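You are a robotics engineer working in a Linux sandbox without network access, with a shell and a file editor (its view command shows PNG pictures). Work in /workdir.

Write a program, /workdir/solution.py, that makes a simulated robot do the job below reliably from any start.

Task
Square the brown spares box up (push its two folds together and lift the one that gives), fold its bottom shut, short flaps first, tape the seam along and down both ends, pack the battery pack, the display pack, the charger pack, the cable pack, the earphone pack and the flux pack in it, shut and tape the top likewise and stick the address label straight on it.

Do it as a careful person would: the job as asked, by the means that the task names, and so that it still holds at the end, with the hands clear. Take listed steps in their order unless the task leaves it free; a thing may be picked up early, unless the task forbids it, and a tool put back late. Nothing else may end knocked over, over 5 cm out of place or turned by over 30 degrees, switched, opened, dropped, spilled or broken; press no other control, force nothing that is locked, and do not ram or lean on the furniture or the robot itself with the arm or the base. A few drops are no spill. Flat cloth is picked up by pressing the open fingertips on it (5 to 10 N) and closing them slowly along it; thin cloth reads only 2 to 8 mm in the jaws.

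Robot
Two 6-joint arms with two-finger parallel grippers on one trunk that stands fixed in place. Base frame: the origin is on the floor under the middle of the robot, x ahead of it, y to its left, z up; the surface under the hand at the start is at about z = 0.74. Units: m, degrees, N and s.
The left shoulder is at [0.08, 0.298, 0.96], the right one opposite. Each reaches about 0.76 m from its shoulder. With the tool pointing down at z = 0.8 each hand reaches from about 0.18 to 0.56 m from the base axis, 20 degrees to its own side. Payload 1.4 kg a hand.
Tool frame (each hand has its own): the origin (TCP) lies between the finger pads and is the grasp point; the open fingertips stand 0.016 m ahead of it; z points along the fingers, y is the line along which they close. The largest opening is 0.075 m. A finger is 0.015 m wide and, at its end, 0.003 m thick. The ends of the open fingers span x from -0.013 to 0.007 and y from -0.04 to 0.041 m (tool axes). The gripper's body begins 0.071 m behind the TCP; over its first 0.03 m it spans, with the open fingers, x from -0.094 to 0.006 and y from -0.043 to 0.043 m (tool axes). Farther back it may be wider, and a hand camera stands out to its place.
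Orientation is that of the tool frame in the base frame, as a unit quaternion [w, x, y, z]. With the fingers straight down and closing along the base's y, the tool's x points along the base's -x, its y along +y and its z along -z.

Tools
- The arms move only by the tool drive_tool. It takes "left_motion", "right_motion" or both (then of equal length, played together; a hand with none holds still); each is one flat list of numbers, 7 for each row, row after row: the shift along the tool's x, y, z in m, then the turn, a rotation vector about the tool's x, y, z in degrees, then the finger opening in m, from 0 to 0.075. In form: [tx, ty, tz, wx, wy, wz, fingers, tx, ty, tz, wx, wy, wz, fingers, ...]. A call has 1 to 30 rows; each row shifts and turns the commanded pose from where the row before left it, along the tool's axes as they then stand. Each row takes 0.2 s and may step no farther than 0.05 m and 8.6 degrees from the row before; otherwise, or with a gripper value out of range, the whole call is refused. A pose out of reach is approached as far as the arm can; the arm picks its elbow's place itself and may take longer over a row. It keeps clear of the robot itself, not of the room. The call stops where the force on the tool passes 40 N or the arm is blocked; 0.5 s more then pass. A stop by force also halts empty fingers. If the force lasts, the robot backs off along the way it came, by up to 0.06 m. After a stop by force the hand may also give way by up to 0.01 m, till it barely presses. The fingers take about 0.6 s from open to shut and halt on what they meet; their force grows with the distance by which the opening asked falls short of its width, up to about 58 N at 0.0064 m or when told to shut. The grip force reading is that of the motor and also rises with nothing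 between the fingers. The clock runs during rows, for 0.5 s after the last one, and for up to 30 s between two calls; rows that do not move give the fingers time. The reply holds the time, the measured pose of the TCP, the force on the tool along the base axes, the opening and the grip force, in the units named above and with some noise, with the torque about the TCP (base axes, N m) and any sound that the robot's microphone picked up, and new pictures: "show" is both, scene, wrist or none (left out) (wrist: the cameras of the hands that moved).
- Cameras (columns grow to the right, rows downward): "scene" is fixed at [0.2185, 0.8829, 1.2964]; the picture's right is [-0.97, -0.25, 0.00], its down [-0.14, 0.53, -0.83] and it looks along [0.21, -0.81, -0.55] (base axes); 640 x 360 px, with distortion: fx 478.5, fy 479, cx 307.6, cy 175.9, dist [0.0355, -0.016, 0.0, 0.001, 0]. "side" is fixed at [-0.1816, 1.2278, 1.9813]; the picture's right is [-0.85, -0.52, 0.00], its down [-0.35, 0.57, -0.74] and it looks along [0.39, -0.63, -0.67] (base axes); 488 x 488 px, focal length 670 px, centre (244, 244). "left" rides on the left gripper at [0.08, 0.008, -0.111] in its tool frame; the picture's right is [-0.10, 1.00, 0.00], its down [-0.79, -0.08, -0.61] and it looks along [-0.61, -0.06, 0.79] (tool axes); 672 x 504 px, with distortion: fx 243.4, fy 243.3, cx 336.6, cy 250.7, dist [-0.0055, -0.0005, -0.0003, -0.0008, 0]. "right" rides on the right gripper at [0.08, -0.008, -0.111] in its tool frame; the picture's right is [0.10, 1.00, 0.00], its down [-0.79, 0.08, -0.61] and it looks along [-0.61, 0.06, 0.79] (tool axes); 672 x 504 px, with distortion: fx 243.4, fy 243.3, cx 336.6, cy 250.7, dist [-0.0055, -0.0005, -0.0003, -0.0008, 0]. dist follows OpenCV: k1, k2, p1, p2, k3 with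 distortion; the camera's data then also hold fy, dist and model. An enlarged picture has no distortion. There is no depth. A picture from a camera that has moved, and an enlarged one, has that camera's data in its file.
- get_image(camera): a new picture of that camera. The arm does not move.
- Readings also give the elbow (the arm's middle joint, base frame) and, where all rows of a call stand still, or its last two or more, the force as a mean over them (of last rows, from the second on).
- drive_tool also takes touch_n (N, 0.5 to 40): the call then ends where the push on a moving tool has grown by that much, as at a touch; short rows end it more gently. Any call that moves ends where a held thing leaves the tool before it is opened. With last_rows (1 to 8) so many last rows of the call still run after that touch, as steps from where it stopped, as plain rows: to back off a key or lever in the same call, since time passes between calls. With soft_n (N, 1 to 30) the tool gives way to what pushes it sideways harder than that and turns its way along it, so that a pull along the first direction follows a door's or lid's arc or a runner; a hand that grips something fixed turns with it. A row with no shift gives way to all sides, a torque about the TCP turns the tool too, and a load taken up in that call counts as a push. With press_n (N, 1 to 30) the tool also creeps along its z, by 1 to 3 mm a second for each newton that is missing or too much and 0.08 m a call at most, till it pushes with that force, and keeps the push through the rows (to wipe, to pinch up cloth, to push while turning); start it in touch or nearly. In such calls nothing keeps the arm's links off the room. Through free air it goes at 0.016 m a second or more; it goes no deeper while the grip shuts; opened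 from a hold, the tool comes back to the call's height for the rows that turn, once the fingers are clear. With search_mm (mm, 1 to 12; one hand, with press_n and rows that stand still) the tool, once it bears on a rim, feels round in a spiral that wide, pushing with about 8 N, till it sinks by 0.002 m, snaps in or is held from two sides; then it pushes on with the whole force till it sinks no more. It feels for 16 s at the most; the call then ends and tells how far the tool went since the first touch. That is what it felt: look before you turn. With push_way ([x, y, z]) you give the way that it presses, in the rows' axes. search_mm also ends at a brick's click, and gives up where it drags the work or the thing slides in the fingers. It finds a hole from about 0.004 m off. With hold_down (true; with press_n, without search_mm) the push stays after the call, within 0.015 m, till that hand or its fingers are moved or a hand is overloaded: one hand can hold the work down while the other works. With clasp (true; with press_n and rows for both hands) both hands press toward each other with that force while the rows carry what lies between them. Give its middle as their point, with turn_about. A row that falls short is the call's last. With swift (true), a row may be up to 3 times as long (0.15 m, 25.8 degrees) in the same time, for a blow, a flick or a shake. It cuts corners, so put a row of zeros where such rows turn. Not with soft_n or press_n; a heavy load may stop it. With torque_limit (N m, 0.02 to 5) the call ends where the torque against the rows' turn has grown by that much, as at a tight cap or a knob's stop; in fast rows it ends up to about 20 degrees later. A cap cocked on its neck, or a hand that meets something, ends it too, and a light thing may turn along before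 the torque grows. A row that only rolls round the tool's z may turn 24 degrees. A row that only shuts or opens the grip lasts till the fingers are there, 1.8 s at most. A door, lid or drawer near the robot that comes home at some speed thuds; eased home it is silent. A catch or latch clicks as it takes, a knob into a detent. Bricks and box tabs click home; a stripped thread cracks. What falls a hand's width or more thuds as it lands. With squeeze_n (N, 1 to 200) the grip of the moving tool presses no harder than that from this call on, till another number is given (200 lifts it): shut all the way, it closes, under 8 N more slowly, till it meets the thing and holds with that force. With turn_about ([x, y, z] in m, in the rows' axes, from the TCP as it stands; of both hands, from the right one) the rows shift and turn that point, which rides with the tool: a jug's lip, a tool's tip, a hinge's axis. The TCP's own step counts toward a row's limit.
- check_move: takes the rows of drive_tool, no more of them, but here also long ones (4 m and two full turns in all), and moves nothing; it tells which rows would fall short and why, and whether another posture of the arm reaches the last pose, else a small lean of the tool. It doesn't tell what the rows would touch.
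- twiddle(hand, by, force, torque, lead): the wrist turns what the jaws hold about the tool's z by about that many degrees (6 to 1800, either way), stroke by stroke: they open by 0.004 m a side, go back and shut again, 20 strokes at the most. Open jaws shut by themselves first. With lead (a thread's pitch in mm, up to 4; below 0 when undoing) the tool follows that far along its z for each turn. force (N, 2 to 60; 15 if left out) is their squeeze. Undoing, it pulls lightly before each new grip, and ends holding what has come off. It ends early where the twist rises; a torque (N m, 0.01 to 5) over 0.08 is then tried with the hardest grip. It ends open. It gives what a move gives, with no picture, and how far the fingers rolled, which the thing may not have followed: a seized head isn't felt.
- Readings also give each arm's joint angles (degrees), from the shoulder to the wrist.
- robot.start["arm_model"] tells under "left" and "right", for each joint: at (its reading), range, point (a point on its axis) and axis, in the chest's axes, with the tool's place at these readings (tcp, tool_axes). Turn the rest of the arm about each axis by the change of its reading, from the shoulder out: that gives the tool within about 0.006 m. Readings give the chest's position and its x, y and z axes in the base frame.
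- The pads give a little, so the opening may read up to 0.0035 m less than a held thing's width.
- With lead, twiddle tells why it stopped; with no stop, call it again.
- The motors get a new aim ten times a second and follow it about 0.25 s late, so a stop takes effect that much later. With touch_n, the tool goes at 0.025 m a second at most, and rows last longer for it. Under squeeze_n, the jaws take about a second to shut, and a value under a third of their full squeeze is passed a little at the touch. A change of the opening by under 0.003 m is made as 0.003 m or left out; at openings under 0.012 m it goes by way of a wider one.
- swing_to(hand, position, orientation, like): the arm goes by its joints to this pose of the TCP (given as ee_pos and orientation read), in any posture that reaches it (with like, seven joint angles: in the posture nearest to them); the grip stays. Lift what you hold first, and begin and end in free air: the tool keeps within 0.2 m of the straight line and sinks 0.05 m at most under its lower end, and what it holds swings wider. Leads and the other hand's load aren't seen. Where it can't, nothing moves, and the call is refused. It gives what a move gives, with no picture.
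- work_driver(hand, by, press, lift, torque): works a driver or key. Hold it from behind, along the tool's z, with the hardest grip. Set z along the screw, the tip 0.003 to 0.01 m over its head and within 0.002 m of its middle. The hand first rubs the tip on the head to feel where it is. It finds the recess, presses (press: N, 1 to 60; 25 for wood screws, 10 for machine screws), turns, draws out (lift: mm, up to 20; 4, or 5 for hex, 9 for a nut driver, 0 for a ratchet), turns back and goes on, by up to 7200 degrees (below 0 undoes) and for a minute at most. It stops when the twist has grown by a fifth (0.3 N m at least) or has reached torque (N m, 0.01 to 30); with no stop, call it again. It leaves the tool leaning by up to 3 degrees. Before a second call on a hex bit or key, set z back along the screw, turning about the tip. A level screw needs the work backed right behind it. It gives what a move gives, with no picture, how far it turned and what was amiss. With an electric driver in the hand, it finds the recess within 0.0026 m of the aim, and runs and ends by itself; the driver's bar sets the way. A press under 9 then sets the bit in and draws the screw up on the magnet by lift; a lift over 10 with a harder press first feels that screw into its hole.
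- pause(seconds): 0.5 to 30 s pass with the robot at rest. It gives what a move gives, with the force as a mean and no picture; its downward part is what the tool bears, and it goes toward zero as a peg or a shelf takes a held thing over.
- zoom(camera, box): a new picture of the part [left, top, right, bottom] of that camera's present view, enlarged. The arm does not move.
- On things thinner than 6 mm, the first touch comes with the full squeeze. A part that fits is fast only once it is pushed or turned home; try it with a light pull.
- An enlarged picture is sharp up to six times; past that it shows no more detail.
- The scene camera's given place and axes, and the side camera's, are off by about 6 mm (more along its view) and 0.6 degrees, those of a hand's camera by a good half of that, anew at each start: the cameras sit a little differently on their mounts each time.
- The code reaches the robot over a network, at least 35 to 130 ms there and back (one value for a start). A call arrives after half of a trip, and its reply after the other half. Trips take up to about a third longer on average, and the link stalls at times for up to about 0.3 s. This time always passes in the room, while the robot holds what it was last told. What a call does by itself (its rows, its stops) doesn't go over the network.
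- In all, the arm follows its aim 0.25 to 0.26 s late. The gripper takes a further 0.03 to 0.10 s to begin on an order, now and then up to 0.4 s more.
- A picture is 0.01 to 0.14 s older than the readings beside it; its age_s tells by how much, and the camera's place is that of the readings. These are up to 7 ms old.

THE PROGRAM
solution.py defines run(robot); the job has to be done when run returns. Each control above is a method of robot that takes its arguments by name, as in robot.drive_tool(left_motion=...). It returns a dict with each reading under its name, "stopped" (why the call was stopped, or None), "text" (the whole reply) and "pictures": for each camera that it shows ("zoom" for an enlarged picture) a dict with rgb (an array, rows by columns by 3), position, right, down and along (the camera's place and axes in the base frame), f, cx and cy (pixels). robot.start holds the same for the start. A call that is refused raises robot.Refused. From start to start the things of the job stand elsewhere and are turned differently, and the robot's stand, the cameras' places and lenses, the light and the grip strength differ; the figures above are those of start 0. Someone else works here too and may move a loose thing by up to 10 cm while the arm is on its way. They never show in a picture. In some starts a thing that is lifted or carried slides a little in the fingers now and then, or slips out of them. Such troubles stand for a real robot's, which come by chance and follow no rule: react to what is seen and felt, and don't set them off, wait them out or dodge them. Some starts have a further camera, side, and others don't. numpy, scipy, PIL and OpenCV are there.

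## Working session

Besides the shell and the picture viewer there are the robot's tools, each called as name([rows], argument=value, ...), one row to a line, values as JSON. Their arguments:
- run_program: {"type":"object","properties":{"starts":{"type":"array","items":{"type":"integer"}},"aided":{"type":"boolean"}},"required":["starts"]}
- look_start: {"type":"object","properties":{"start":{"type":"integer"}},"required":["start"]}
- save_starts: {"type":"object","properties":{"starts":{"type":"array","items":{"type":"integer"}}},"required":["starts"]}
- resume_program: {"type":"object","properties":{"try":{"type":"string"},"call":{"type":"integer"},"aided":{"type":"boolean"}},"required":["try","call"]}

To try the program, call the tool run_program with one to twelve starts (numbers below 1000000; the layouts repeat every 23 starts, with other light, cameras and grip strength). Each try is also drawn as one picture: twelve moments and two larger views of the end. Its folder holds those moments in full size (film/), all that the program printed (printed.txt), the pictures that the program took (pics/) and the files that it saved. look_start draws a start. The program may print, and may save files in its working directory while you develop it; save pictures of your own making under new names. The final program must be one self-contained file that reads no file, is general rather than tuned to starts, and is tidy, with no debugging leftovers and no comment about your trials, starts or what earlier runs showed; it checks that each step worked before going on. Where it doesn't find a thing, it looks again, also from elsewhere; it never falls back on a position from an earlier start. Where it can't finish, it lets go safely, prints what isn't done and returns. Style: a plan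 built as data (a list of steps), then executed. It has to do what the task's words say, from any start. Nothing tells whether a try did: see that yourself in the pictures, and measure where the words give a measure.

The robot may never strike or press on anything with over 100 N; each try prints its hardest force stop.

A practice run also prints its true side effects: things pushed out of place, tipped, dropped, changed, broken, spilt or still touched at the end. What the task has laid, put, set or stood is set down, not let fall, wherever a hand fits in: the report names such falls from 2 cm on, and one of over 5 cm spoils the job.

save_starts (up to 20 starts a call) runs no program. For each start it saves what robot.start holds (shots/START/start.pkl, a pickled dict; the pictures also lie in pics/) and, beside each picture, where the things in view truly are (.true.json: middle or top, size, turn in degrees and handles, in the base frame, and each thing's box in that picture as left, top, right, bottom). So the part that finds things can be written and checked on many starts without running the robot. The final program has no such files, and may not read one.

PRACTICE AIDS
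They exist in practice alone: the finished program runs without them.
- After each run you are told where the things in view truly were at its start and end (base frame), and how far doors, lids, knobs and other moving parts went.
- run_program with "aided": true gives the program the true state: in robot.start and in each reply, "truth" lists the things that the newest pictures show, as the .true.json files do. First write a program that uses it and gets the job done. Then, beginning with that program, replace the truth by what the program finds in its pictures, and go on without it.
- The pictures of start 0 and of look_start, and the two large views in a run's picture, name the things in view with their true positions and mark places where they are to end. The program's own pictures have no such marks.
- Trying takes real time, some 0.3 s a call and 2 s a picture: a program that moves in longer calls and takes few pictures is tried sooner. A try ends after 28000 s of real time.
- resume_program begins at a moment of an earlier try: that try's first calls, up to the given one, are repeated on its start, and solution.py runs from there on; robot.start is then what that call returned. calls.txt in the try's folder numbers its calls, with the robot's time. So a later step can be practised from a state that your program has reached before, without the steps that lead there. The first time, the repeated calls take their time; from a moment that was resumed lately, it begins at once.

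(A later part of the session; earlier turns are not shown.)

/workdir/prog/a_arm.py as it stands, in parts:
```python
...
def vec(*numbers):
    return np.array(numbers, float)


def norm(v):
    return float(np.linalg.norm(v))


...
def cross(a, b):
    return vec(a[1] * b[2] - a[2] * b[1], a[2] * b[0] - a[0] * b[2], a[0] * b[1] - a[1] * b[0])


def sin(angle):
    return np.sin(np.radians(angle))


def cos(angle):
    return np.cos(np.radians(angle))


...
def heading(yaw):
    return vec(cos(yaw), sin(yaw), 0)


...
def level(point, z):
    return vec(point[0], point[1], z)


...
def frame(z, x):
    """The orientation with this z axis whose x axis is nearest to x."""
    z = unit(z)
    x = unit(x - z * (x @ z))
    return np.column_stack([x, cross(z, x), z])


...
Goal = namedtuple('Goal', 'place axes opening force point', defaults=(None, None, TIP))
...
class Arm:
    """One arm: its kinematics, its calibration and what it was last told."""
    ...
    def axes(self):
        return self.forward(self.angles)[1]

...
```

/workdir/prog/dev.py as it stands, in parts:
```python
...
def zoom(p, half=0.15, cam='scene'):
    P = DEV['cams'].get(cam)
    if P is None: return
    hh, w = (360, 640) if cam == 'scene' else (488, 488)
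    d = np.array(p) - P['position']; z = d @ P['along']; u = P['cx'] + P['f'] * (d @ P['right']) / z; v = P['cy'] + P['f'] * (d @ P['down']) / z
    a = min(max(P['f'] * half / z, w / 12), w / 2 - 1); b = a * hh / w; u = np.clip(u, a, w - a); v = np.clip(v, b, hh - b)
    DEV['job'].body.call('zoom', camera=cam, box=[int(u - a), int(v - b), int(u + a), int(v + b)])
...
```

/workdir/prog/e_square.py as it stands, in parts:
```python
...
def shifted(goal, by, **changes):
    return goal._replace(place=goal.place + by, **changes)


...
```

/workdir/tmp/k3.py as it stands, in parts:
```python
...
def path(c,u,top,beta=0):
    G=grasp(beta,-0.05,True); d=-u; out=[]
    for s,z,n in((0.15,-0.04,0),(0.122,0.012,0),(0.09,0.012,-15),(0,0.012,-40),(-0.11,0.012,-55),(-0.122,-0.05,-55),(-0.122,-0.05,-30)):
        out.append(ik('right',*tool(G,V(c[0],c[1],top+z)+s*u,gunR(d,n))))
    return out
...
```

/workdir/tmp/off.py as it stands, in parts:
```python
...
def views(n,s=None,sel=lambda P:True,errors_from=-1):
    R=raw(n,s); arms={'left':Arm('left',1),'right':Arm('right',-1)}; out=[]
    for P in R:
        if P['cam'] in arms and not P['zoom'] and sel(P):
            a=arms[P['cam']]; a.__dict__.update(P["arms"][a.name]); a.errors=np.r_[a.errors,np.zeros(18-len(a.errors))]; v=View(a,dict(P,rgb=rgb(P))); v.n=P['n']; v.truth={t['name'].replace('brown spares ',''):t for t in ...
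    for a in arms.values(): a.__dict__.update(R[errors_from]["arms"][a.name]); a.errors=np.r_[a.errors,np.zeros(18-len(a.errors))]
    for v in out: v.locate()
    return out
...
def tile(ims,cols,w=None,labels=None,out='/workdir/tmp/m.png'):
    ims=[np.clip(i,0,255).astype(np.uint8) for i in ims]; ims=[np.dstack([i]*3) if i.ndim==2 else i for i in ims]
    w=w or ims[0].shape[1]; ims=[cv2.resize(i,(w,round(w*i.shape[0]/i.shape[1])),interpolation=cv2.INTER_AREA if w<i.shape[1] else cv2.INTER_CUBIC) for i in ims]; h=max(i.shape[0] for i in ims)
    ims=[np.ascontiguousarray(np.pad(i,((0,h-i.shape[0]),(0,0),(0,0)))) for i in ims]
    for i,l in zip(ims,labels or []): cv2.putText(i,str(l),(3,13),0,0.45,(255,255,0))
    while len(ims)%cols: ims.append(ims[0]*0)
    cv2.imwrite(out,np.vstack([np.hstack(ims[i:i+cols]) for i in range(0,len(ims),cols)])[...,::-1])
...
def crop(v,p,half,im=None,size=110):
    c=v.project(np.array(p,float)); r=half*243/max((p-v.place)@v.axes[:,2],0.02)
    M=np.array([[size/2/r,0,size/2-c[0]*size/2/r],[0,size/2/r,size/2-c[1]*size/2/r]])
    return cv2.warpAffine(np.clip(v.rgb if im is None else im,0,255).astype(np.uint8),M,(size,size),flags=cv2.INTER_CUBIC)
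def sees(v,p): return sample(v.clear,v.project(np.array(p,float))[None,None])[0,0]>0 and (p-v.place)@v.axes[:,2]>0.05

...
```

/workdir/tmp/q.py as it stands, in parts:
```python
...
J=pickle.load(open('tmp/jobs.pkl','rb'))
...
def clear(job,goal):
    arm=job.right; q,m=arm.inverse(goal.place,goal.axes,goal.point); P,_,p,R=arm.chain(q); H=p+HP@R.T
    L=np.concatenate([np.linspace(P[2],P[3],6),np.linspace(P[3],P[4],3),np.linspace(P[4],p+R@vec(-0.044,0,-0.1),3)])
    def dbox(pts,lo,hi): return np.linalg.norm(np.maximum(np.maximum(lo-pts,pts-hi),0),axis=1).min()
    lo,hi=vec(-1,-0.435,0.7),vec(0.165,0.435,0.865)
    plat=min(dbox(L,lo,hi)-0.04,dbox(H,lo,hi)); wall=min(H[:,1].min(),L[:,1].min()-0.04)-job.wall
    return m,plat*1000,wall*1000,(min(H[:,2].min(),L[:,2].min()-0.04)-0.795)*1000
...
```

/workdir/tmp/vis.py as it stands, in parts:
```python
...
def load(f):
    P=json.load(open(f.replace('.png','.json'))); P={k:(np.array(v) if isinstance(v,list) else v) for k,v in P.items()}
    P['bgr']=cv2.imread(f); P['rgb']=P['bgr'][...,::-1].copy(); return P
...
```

View /workdir/tmp/m.png

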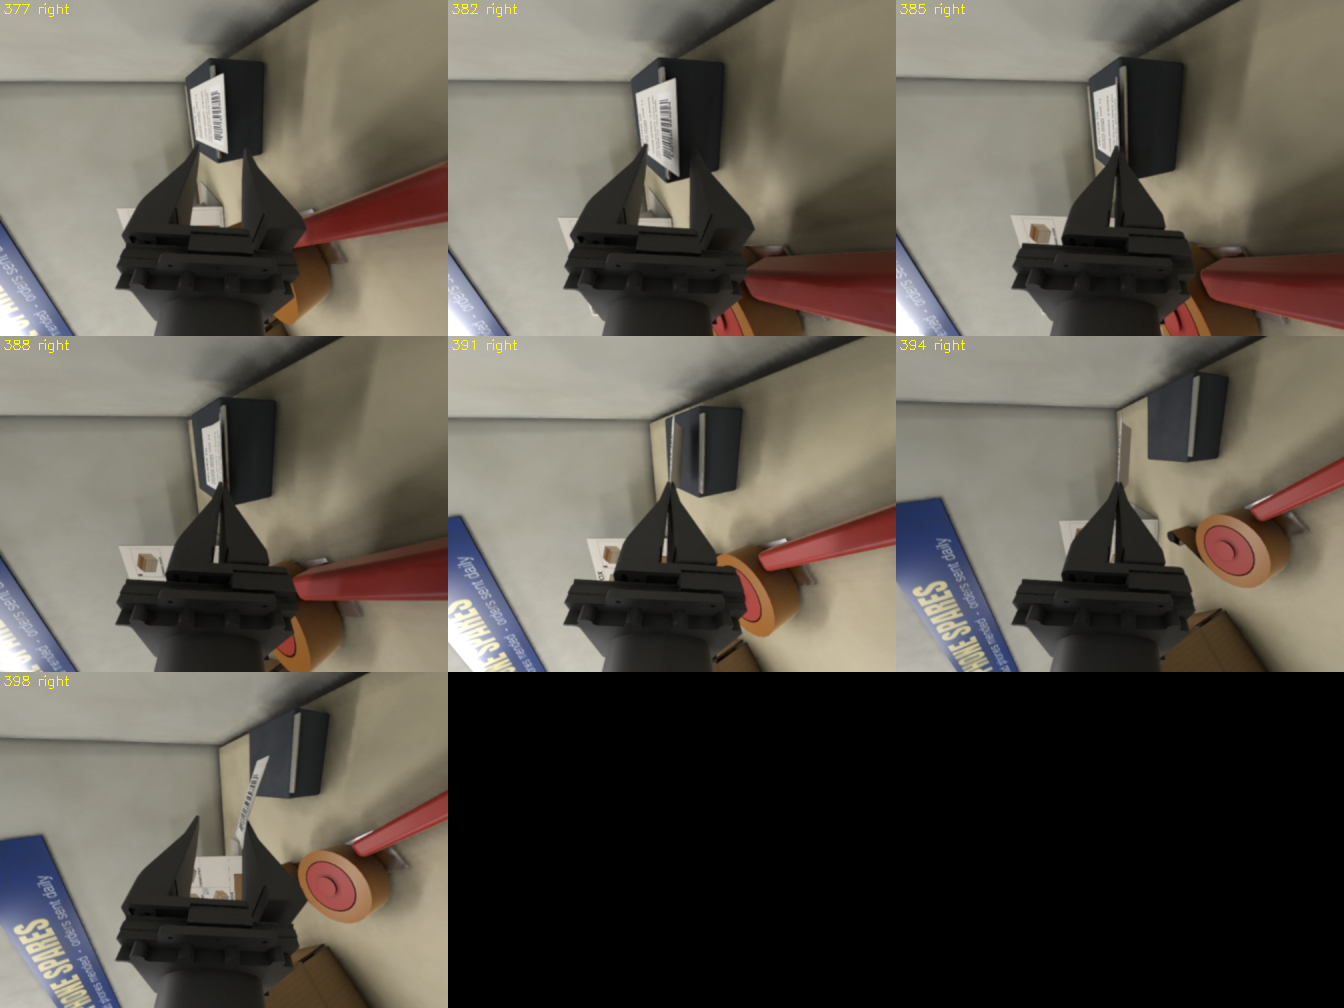

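```bash
cd /workdir; cat tmp/off.py | head -60; cat > tmp/q2.py <<'E'
exec(open('/workdir/tmp/q.py').read().split('for psi,th,side in')[0])
for s,j in sorted(J.items()):
    job=types.SimpleNamespace(**j); job.right=Arm('right',-1); d=heading(job.label[2]+90); l=cross(Z,d)
    best=[]
    for psi in range(-60,81,10):
      for th in (20,25,30,35,40,45,50):
        for side in (1,-1):
          for aside in (-0.02,0,0.02):
            a=heading(job.label[2]+90-psi)
            g=Goal(level(job.label,0.8157)-0.042*d+aside*l,frame(cos(th)*a-sin(th)*Z,side*cross(Z,a)))
            R=np.min([clear(job,shifted(g,b)) for b in(0*Z,-0.03*g.axes[:,2],-0.02*d+0.06*Z)],0)
            if R[0]>3 and R[1]>10 and R[2]>10: best.append((round(abs(psi)/60+abs(th-25)/30+abs(aside)*5,2),psi,th,side,aside))
    best.sort(); print(s,job.label.round(2),round(job.wall,2),job.gun.round(2),len(best),best[:3])
E
python3 tmp/q2.py
```

```text
"""offline access to the program and to a run's pictures"""
import glob,pickle,os,sys,json,time
exec(''.join(open(f).read() for f in sorted(glob.glob('/workdir/prog/?_*.py'))))
np.set_printoptions(suppress=True,precision=4,linewidth=200)
def log(*a): print(*[np.round(x,4) if isinstance(x,(float,np.ndarray)) else x for x in a])
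def rdir(n,s=None): return sorted(glob.glob(f'/workdir/runs/{n:03d}_start{"*" if s is None else s}'))[0]
def raw(n,s=None):
    out=[]
    with open(rdir(n,s)+'/shots.pkl','rb') as f:
        while True:
            try: P=pickle.load(f)
            except EOFError: return out
            out.append(P)
def rgb(P): return cv2.imdecode(P['jpg'],1)
def views(n,s=None,sel=lambda P:True,errors_from=-1):
    R=raw(n,s); arms={'left':Arm('left',1),'right':Arm('right',-1)}; out=[]
    for P in R:
        if P['cam'] in arms and not P['zoom'] and sel(P):
            a=arms[P['cam']]; a.__dict__.update(P["arms"][a.name]); a.errors=np.r_[a.errors,np.zeros(18-len(a.errors))]; v=View(a,dict(P,rgb=rgb(P))); v.n=P['n']; v.truth={t['name'].replace('brown spares ',''):t for t in P['truth'] or []}; out.append(v)
    for a in arms.values(): a.__dict__.update(R[errors_from]["arms"][a.name]); a.errors=np.r_[a.errors,np.zeros(18-len(a.errors))]
    for v in out: v.locate()
    return out
def truth(V):
    T={}
    for v in V: T.update(v.truth)
    return T
def tile(ims,cols,w=None,labels=None,out='/workdir/tmp/m.png'):
    ims=[np.clip(i,0,255).astype(np.uint8) for i in ims]; ims=[np.dstack([i]*3) if i.ndim==2 else i for i in ims]
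    w=w or ims[0].shape[1]; ims=[cv2.resize(i,(w,round(w*i.shape[0]/i.shape[1])),interpolation=cv2.INTER_AREA if w<i.shape[1] else cv2.INTER_CUBIC) for i in ims]; h=max(i.shape[0] for i in ims)
    ims=[np.ascontiguousarray(np.pad(i,((0,h-i.shape[0]),(0,0),(0,0)))) for i in ims]
    for i,l in zip(ims,labels or []): cv2.putText(i,str(l),(3,13),0,0.45,(255,255,0))
    while len(ims)%cols: ims.append(ims[0]*0)
    cv2.imwrite(out,np.vstack([np.hstack(ims[i:i+cols]) for i in range(0,len(ims),cols)])[...,::-1])
def draw(v,solids,im=None,col=(0,255,0)):
    im=np.ascontiguousarray(np.clip(v.rgb,0,255).astype(np.uint8)) if im is None else im
    for s in solids:
        p=v.project(np.asarray(s)); cv2.polylines(im,[np.round(cv2.convexHull(np.clip(p,-3000,3000).astype(np.float32))*8).astype(np.int32)],True,col,1,cv2.LINE_AA,3)
    return im
def up(im): return im[::-1,::-1]
if os.path.exists('/workdir/tmp/m.png'): os.remove('/workdir/tmp/m.png')
import warnings; warnings.simplefilter('ignore')
def mosaic(V,z,res=0.003,x=(0.1,0.9),y=(-0.62,0.68)):
    G=np.stack(np.meshgrid(np.arange(*x,res),np.arange(*y,res),z,indexing='ij'),-1)[:,:,0]; S=[]
    for v in V:
        im,ok=v.spread_out(v.rgb,G); ok&=np.linalg.norm(G-v.place,axis=2)<3*(v.place[2]-z); ok&=(G-v.place)@v.axes[:,2]>0.05
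        S.append(np.where(ok[...,None],im,np.nan))
    im=np.clip(up(np.nan_to_num(np.nanmedian(S,0))),0,255).astype(np.uint8).copy()
    for a in np.arange(np.ceil(x[0]*10)/10,x[1],0.1): cv2.putText(im,f'-{a:.1f}',(0,int((x[1]-a)/res)+3),0,0.33,(255,0,0))
    for a in np.arange(np.ceil(y[0]*10)/10,y[1],0.1): cv2.putText(im,f'|{a:.1f}',(int((y[1]-a)/res)-1,im.shape[0]-4),0,0.33,(255,0,0))
    return im
SURVEYS=[(60,s) for s in (0,1,2,4,5,6,8,9,10,11)]
def crop(v,p,half,im=None,size=110):
    c=v.project(np.array(p,float)); r=half*243/max((p-v.place)@v.axes[:,2],0.02)
    M=np.array([[size/2/r,0,size/2-c[0]*size/2/r],[0,size/2/r,size/2-c[1]*size/2/r]])
    return cv2.warpAffine(np.clip(v.rgb if im is None else im,0,255).astype(np.uint8),M,(size,size),flags=cv2.INTER_CUBIC)
def sees(v,p): return sample(v.clear,v.project(np.array(p,float))[None,None])[0,0]>0 and (p-v.place)@v.axes[:,2]>0.05

exec(open('/workdir/tmp/lay.py').read().split("\n",1)[1].split("if __name__")[0].replace('def truth','def truth0').replace('V(','vec(').replace('az(','heading('))
def survey(r,s):
    V=views(r,s)[:30]; T={**truth0(s),**truth(V)}; t=T['box']; u=heading(t['yaw']); w=cross(Z,u); c=vec(*t['centre'])+0.075*u
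0 [  0.6   -0.41 -83.78] -0.49 [ 0.46 -0.24  0.01] 152 [(0.43, 20, 25, -1, 0.02), (0.43, 20, 25, 1, 0.02), (0.5, 30, 25, -1, 0)]
1 [  0.49  -0.45 -92.45] -0.53 [ 0.45 -0.28 -6.03] 203 [(0.1, 0, 25, 1, 0.02), (0.27, 0, 20, 1, 0.02), (0.27, 0, 30, 1, 0.02)]
2 [  0.71  -0.44 -81.2 ] -0.54 [ 0.49 -0.35  0.15] 185 [(0.27, 10, 25, -1, 0.02), (0.27, 10, 25, 1, 0.02), (0.33, 20, 25, -1, 0)]
3 [  0.51  -0.44 -89.53] -0.53 [ 0.39 -0.29  2.87] 207 [(0.1, 0, 25, 1, 0.02), (0.27, 0, 20, 1, 0.02), (0.27, 0, 30, 1, 0.02)]
4 [   0.62   -0.26 -118.46] -0.44 [ 0.37 -0.21 -3.41] 326 [(0.0, 0, 25, -1, 0), (0.1, 0, 25, -1, -0.02), (0.1, 0, 25, -1, 0.02)]
5 [  0.59  -0.45 -92.2 ] -0.54 [ 0.48 -0.28 -8.46] 215 [(0.1, 0, 25, 1, 0.02), (0.27, 0, 20, 1, 0.02), (0.27, 0, 30, 1, 0.02)]
6 [  0.58  -0.45 -85.99] -0.53 [ 0.36 -0.3   5.99] 190 [(0.27, 10, 25, 1, 0.02), (0.33, 20, 25, -1, 0), (0.43, 10, 20, -1, 0.02)]
7 [  0.51  -0.4  -89.69] -0.49 [ 0.39 -0.25  2.53] 198 [(0.1, 0, 25, 1, 0.02), (0.27, 0, 20, 1, 0.02), (0.27, 0, 30, 1, 0.02)]
8 [  0.54  -0.41 -92.7 ] -0.49 [ 0.41 -0.24 -4.62] 201 [(0.1, 0, 25, 1, 0.02), (0.27, 0, 20, 1, 0.02), (0.27, 0, 30, 1, 0.02)]
9 [  0.66  -0.35 -91.53] -0.44 [ 0.52 -0.2   0.63] 156 [(0.1, 0, 25, 1, 0.02), (0.27, 0, 20, 1, 0.02), (0.27, 0, 30, 1, 0.02)]
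10 [  0.48  -0.4  -94.54] -0.48 [ 0.38 -0.23 -1.45] 192 [(0.1, 0, 25, 1, 0.02), (0.17, 10, 25, -1, 0), (0.27, 0, 30, 1, 0.02)]
11 [  0.67  -0.35 -81.85] -0.43 [ 0.54 -0.17 -0.54] 121 [(0.43, 20, 25, -1, 0.02), (0.43, 20, 25, 1, 0.02), (0.5, 30, 25, -1, 0)]
14 [   0.71   -0.32 -119.72] -0.44 [ 0.48 -0.2  -0.65] 225 [(0.0, 0, 25, -1, 0), (0.0, 0, 25, 1, 0), (0.1, 0, 25, -1, -0.02)]
15 [   0.62   -0.38 -114.31] -0.53 [ 0.37 -0.3  23.44] 339 [(0.0, 0, 25, -1, 0), (0.0, 0, 25, 1, 0), (0.1, 0, 25, -1, -0.02)]
17 [  0.48  -0.35 -89.27] -0.43 [ 0.37 -0.19  2.33] 159 [(0.27, 10, 25, -1, 0.02), (0.33, 20, 25, -1, 0), (0.43, 10, 30, -1, 0.02)]
20 [  0.31  -0.41 -88.57] -0.49 [ 0.39 -0.23 -6.81] 38 [(1.33, 50, 40, -1, 0), (1.43, 50, 40, -1, 0.02), (1.5, 40, 50, -1, 0)]
21 [  0.68  -0.43 -58.44] -0.59 [  0.43  -0.34 -13.51] 250 [(0.43, 20, 25, 1, 0.02), (0.5, 30, 25, -1, 0), (0.5, 30, 25, 1, 0)]
22 [  0.59  -0.5  -89.85] -0.59 [ 0.47 -0.35  2.25] 232 [(0.1, 0, 25, 1, 0.02), (0.27, 0, 20, 1, 0.02), (0.27, 0, 30, 1, 0.02)]
```

```bash
cd /workdir; python3 - <<'E'
import json,glob
f=sorted(glob.glob('shots/0/**/*scene*.true.json',recursive=True))[0]
T=json.load(open(f)); T=T if isinstance(T,list) else T.get('things',T)
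for t in T:
    if any(k in t['name'] for k in('label','tape','feeder','print')) or 'place' in t['name']: print(t)
print([t['name'] for t in T])
E
ls runs | tail -5; df -h /workdir | tail -1
```

```text
{'name': 'address label', 'centre': [0.606, -0.405, 0.815], 'size': [0.076, 0.114, 0.0], 'yaw': -83.0, 'tilt': 0, 'foot_top_z': [0.814, 0.816], 'box': [262, 52, 300, 62]}
['brown spares box', 'battery pack', 'brown spares box inside', 'display pack', 'charger pack', 'cable pack', 'earphone pack', 'flux pack', 'address label', 'brown spares box back bottom flap', 'brown spares box back wall', 'brown spares box front bottom flap', 'brown spares box left bottom flap', 'brown spares box left wall', 'brown spares box back top flap', 'brown spares box front top flap']
074_start22
075_start22
076_start22
077_start22
078_start22
/dev/vda        252G  4.1G   78G   5% /
```

View /workdir/start0/pics/000_scene.png

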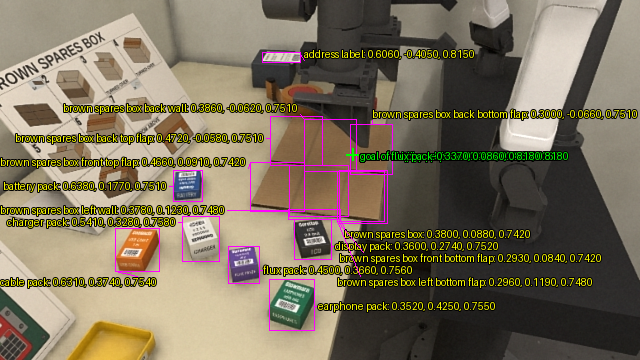

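```bash
cd /workdir; python3 - <<'E'
exec(open('tmp/off.py').read())
im=cv2.imread('shots/0/pics/000_scene.png') if os.path.exists('shots/0/pics/000_scene.png') else None
print(glob.glob('shots/0/*'), glob.glob('runs/00[3-9]*/pics/*zoom*')[:10])
V=views(60,0)
p=vec(0.72,0.03,0.85)
c=sorted(V,key=lambda v:-((p-v.place)@v.axes[:,2])/norm(p-v.place)**2 if sees(v,p) else 9)
tile([crop(v,p,0.2,size=500) for v in c[:2]],2)
E
```

```text
['shots/0/start.pkl', 'shots/0/pics'] ['runs/004_start12/pics/011_zoom.png', 'runs/004_start12/pics/012_zoom.json', 'runs/004_start12/pics/013_zoom.json', 'runs/004_start12/pics/008_zoom.png', 'runs/004_start12/pics/012_zoom.png', 'runs/004_start12/pics/011_zoom.json', 'runs/004_start12/pics/008_zoom.json', 'runs/004_start12/pics/006_zoom.json', 'runs/004_start12/pics/006_zoom.png', 'runs/004_start12/pics/013_zoom.png']
```

View /workdir/tmp/m.png

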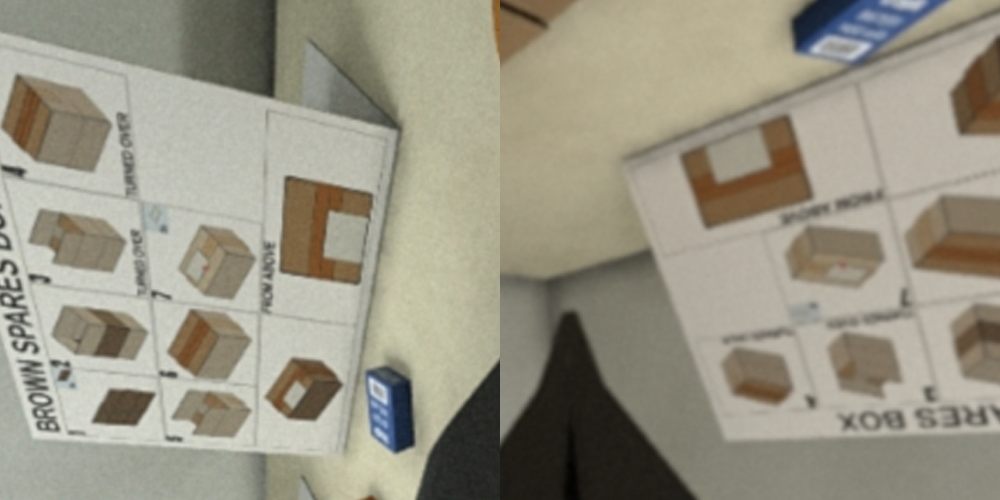

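```bash
cd /workdir; python3 - <<'E'
exec(open('tmp/off.py').read())
F=sorted(glob.glob('runs/00[3-5]*/pics/*zoom.png')); print(len(F))
tile([cv2.imread(f)[...,::-1] for f in F[:12]],4,300,[f[5:8]+f[-13:-9] for f in F])
E
```

```text
18
```

View /workdir/tmp/m.png

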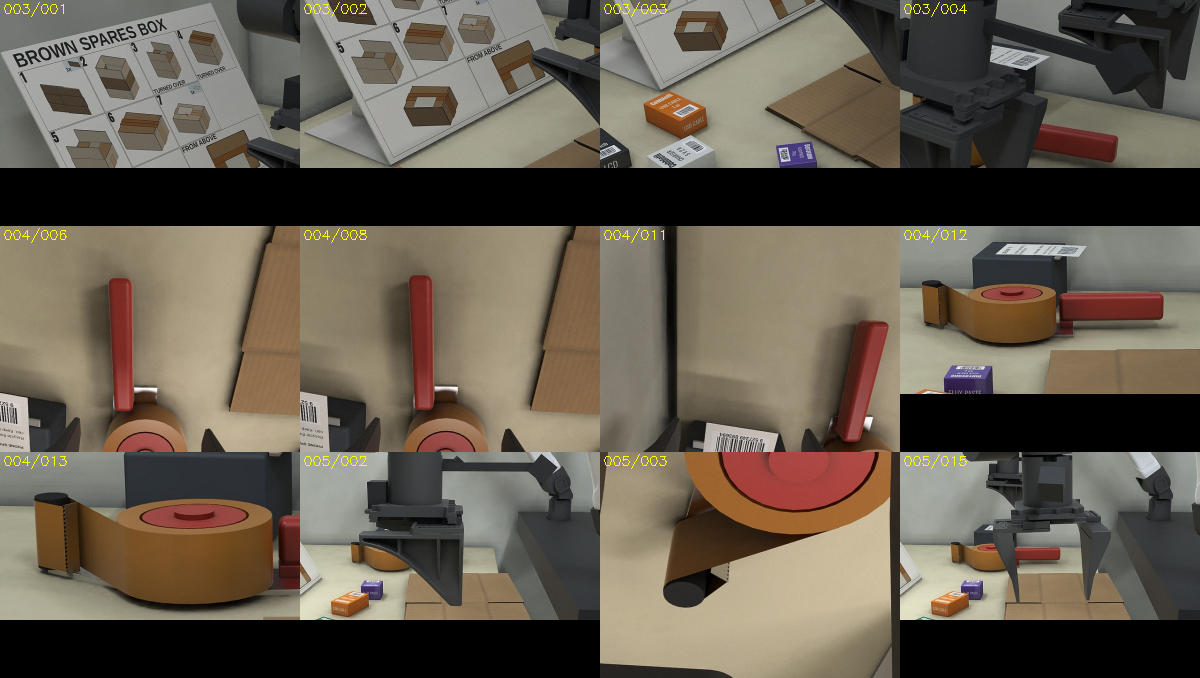

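View /workdir/runs/003_start0/pics/002_zoom.png

```text
The path /workdir/runs/003_start0/pics/002_zoom.png does not exist. Please provide a valid path.
```

```bash
cd /workdir; python3 - <<'E'
exec(open('tmp/off.py').read())
F=sorted(glob.glob('runs/003*/pics/002*zoom.png')); im=cv2.imread(F[0])[...,::-1]; print(im.shape)
h,w=im.shape[:2]; tile([im[int(h*.1):int(h*.8),int(w*.3):int(w*.85)]],1,900)
E
```

```text
(358, 640, 3)
```

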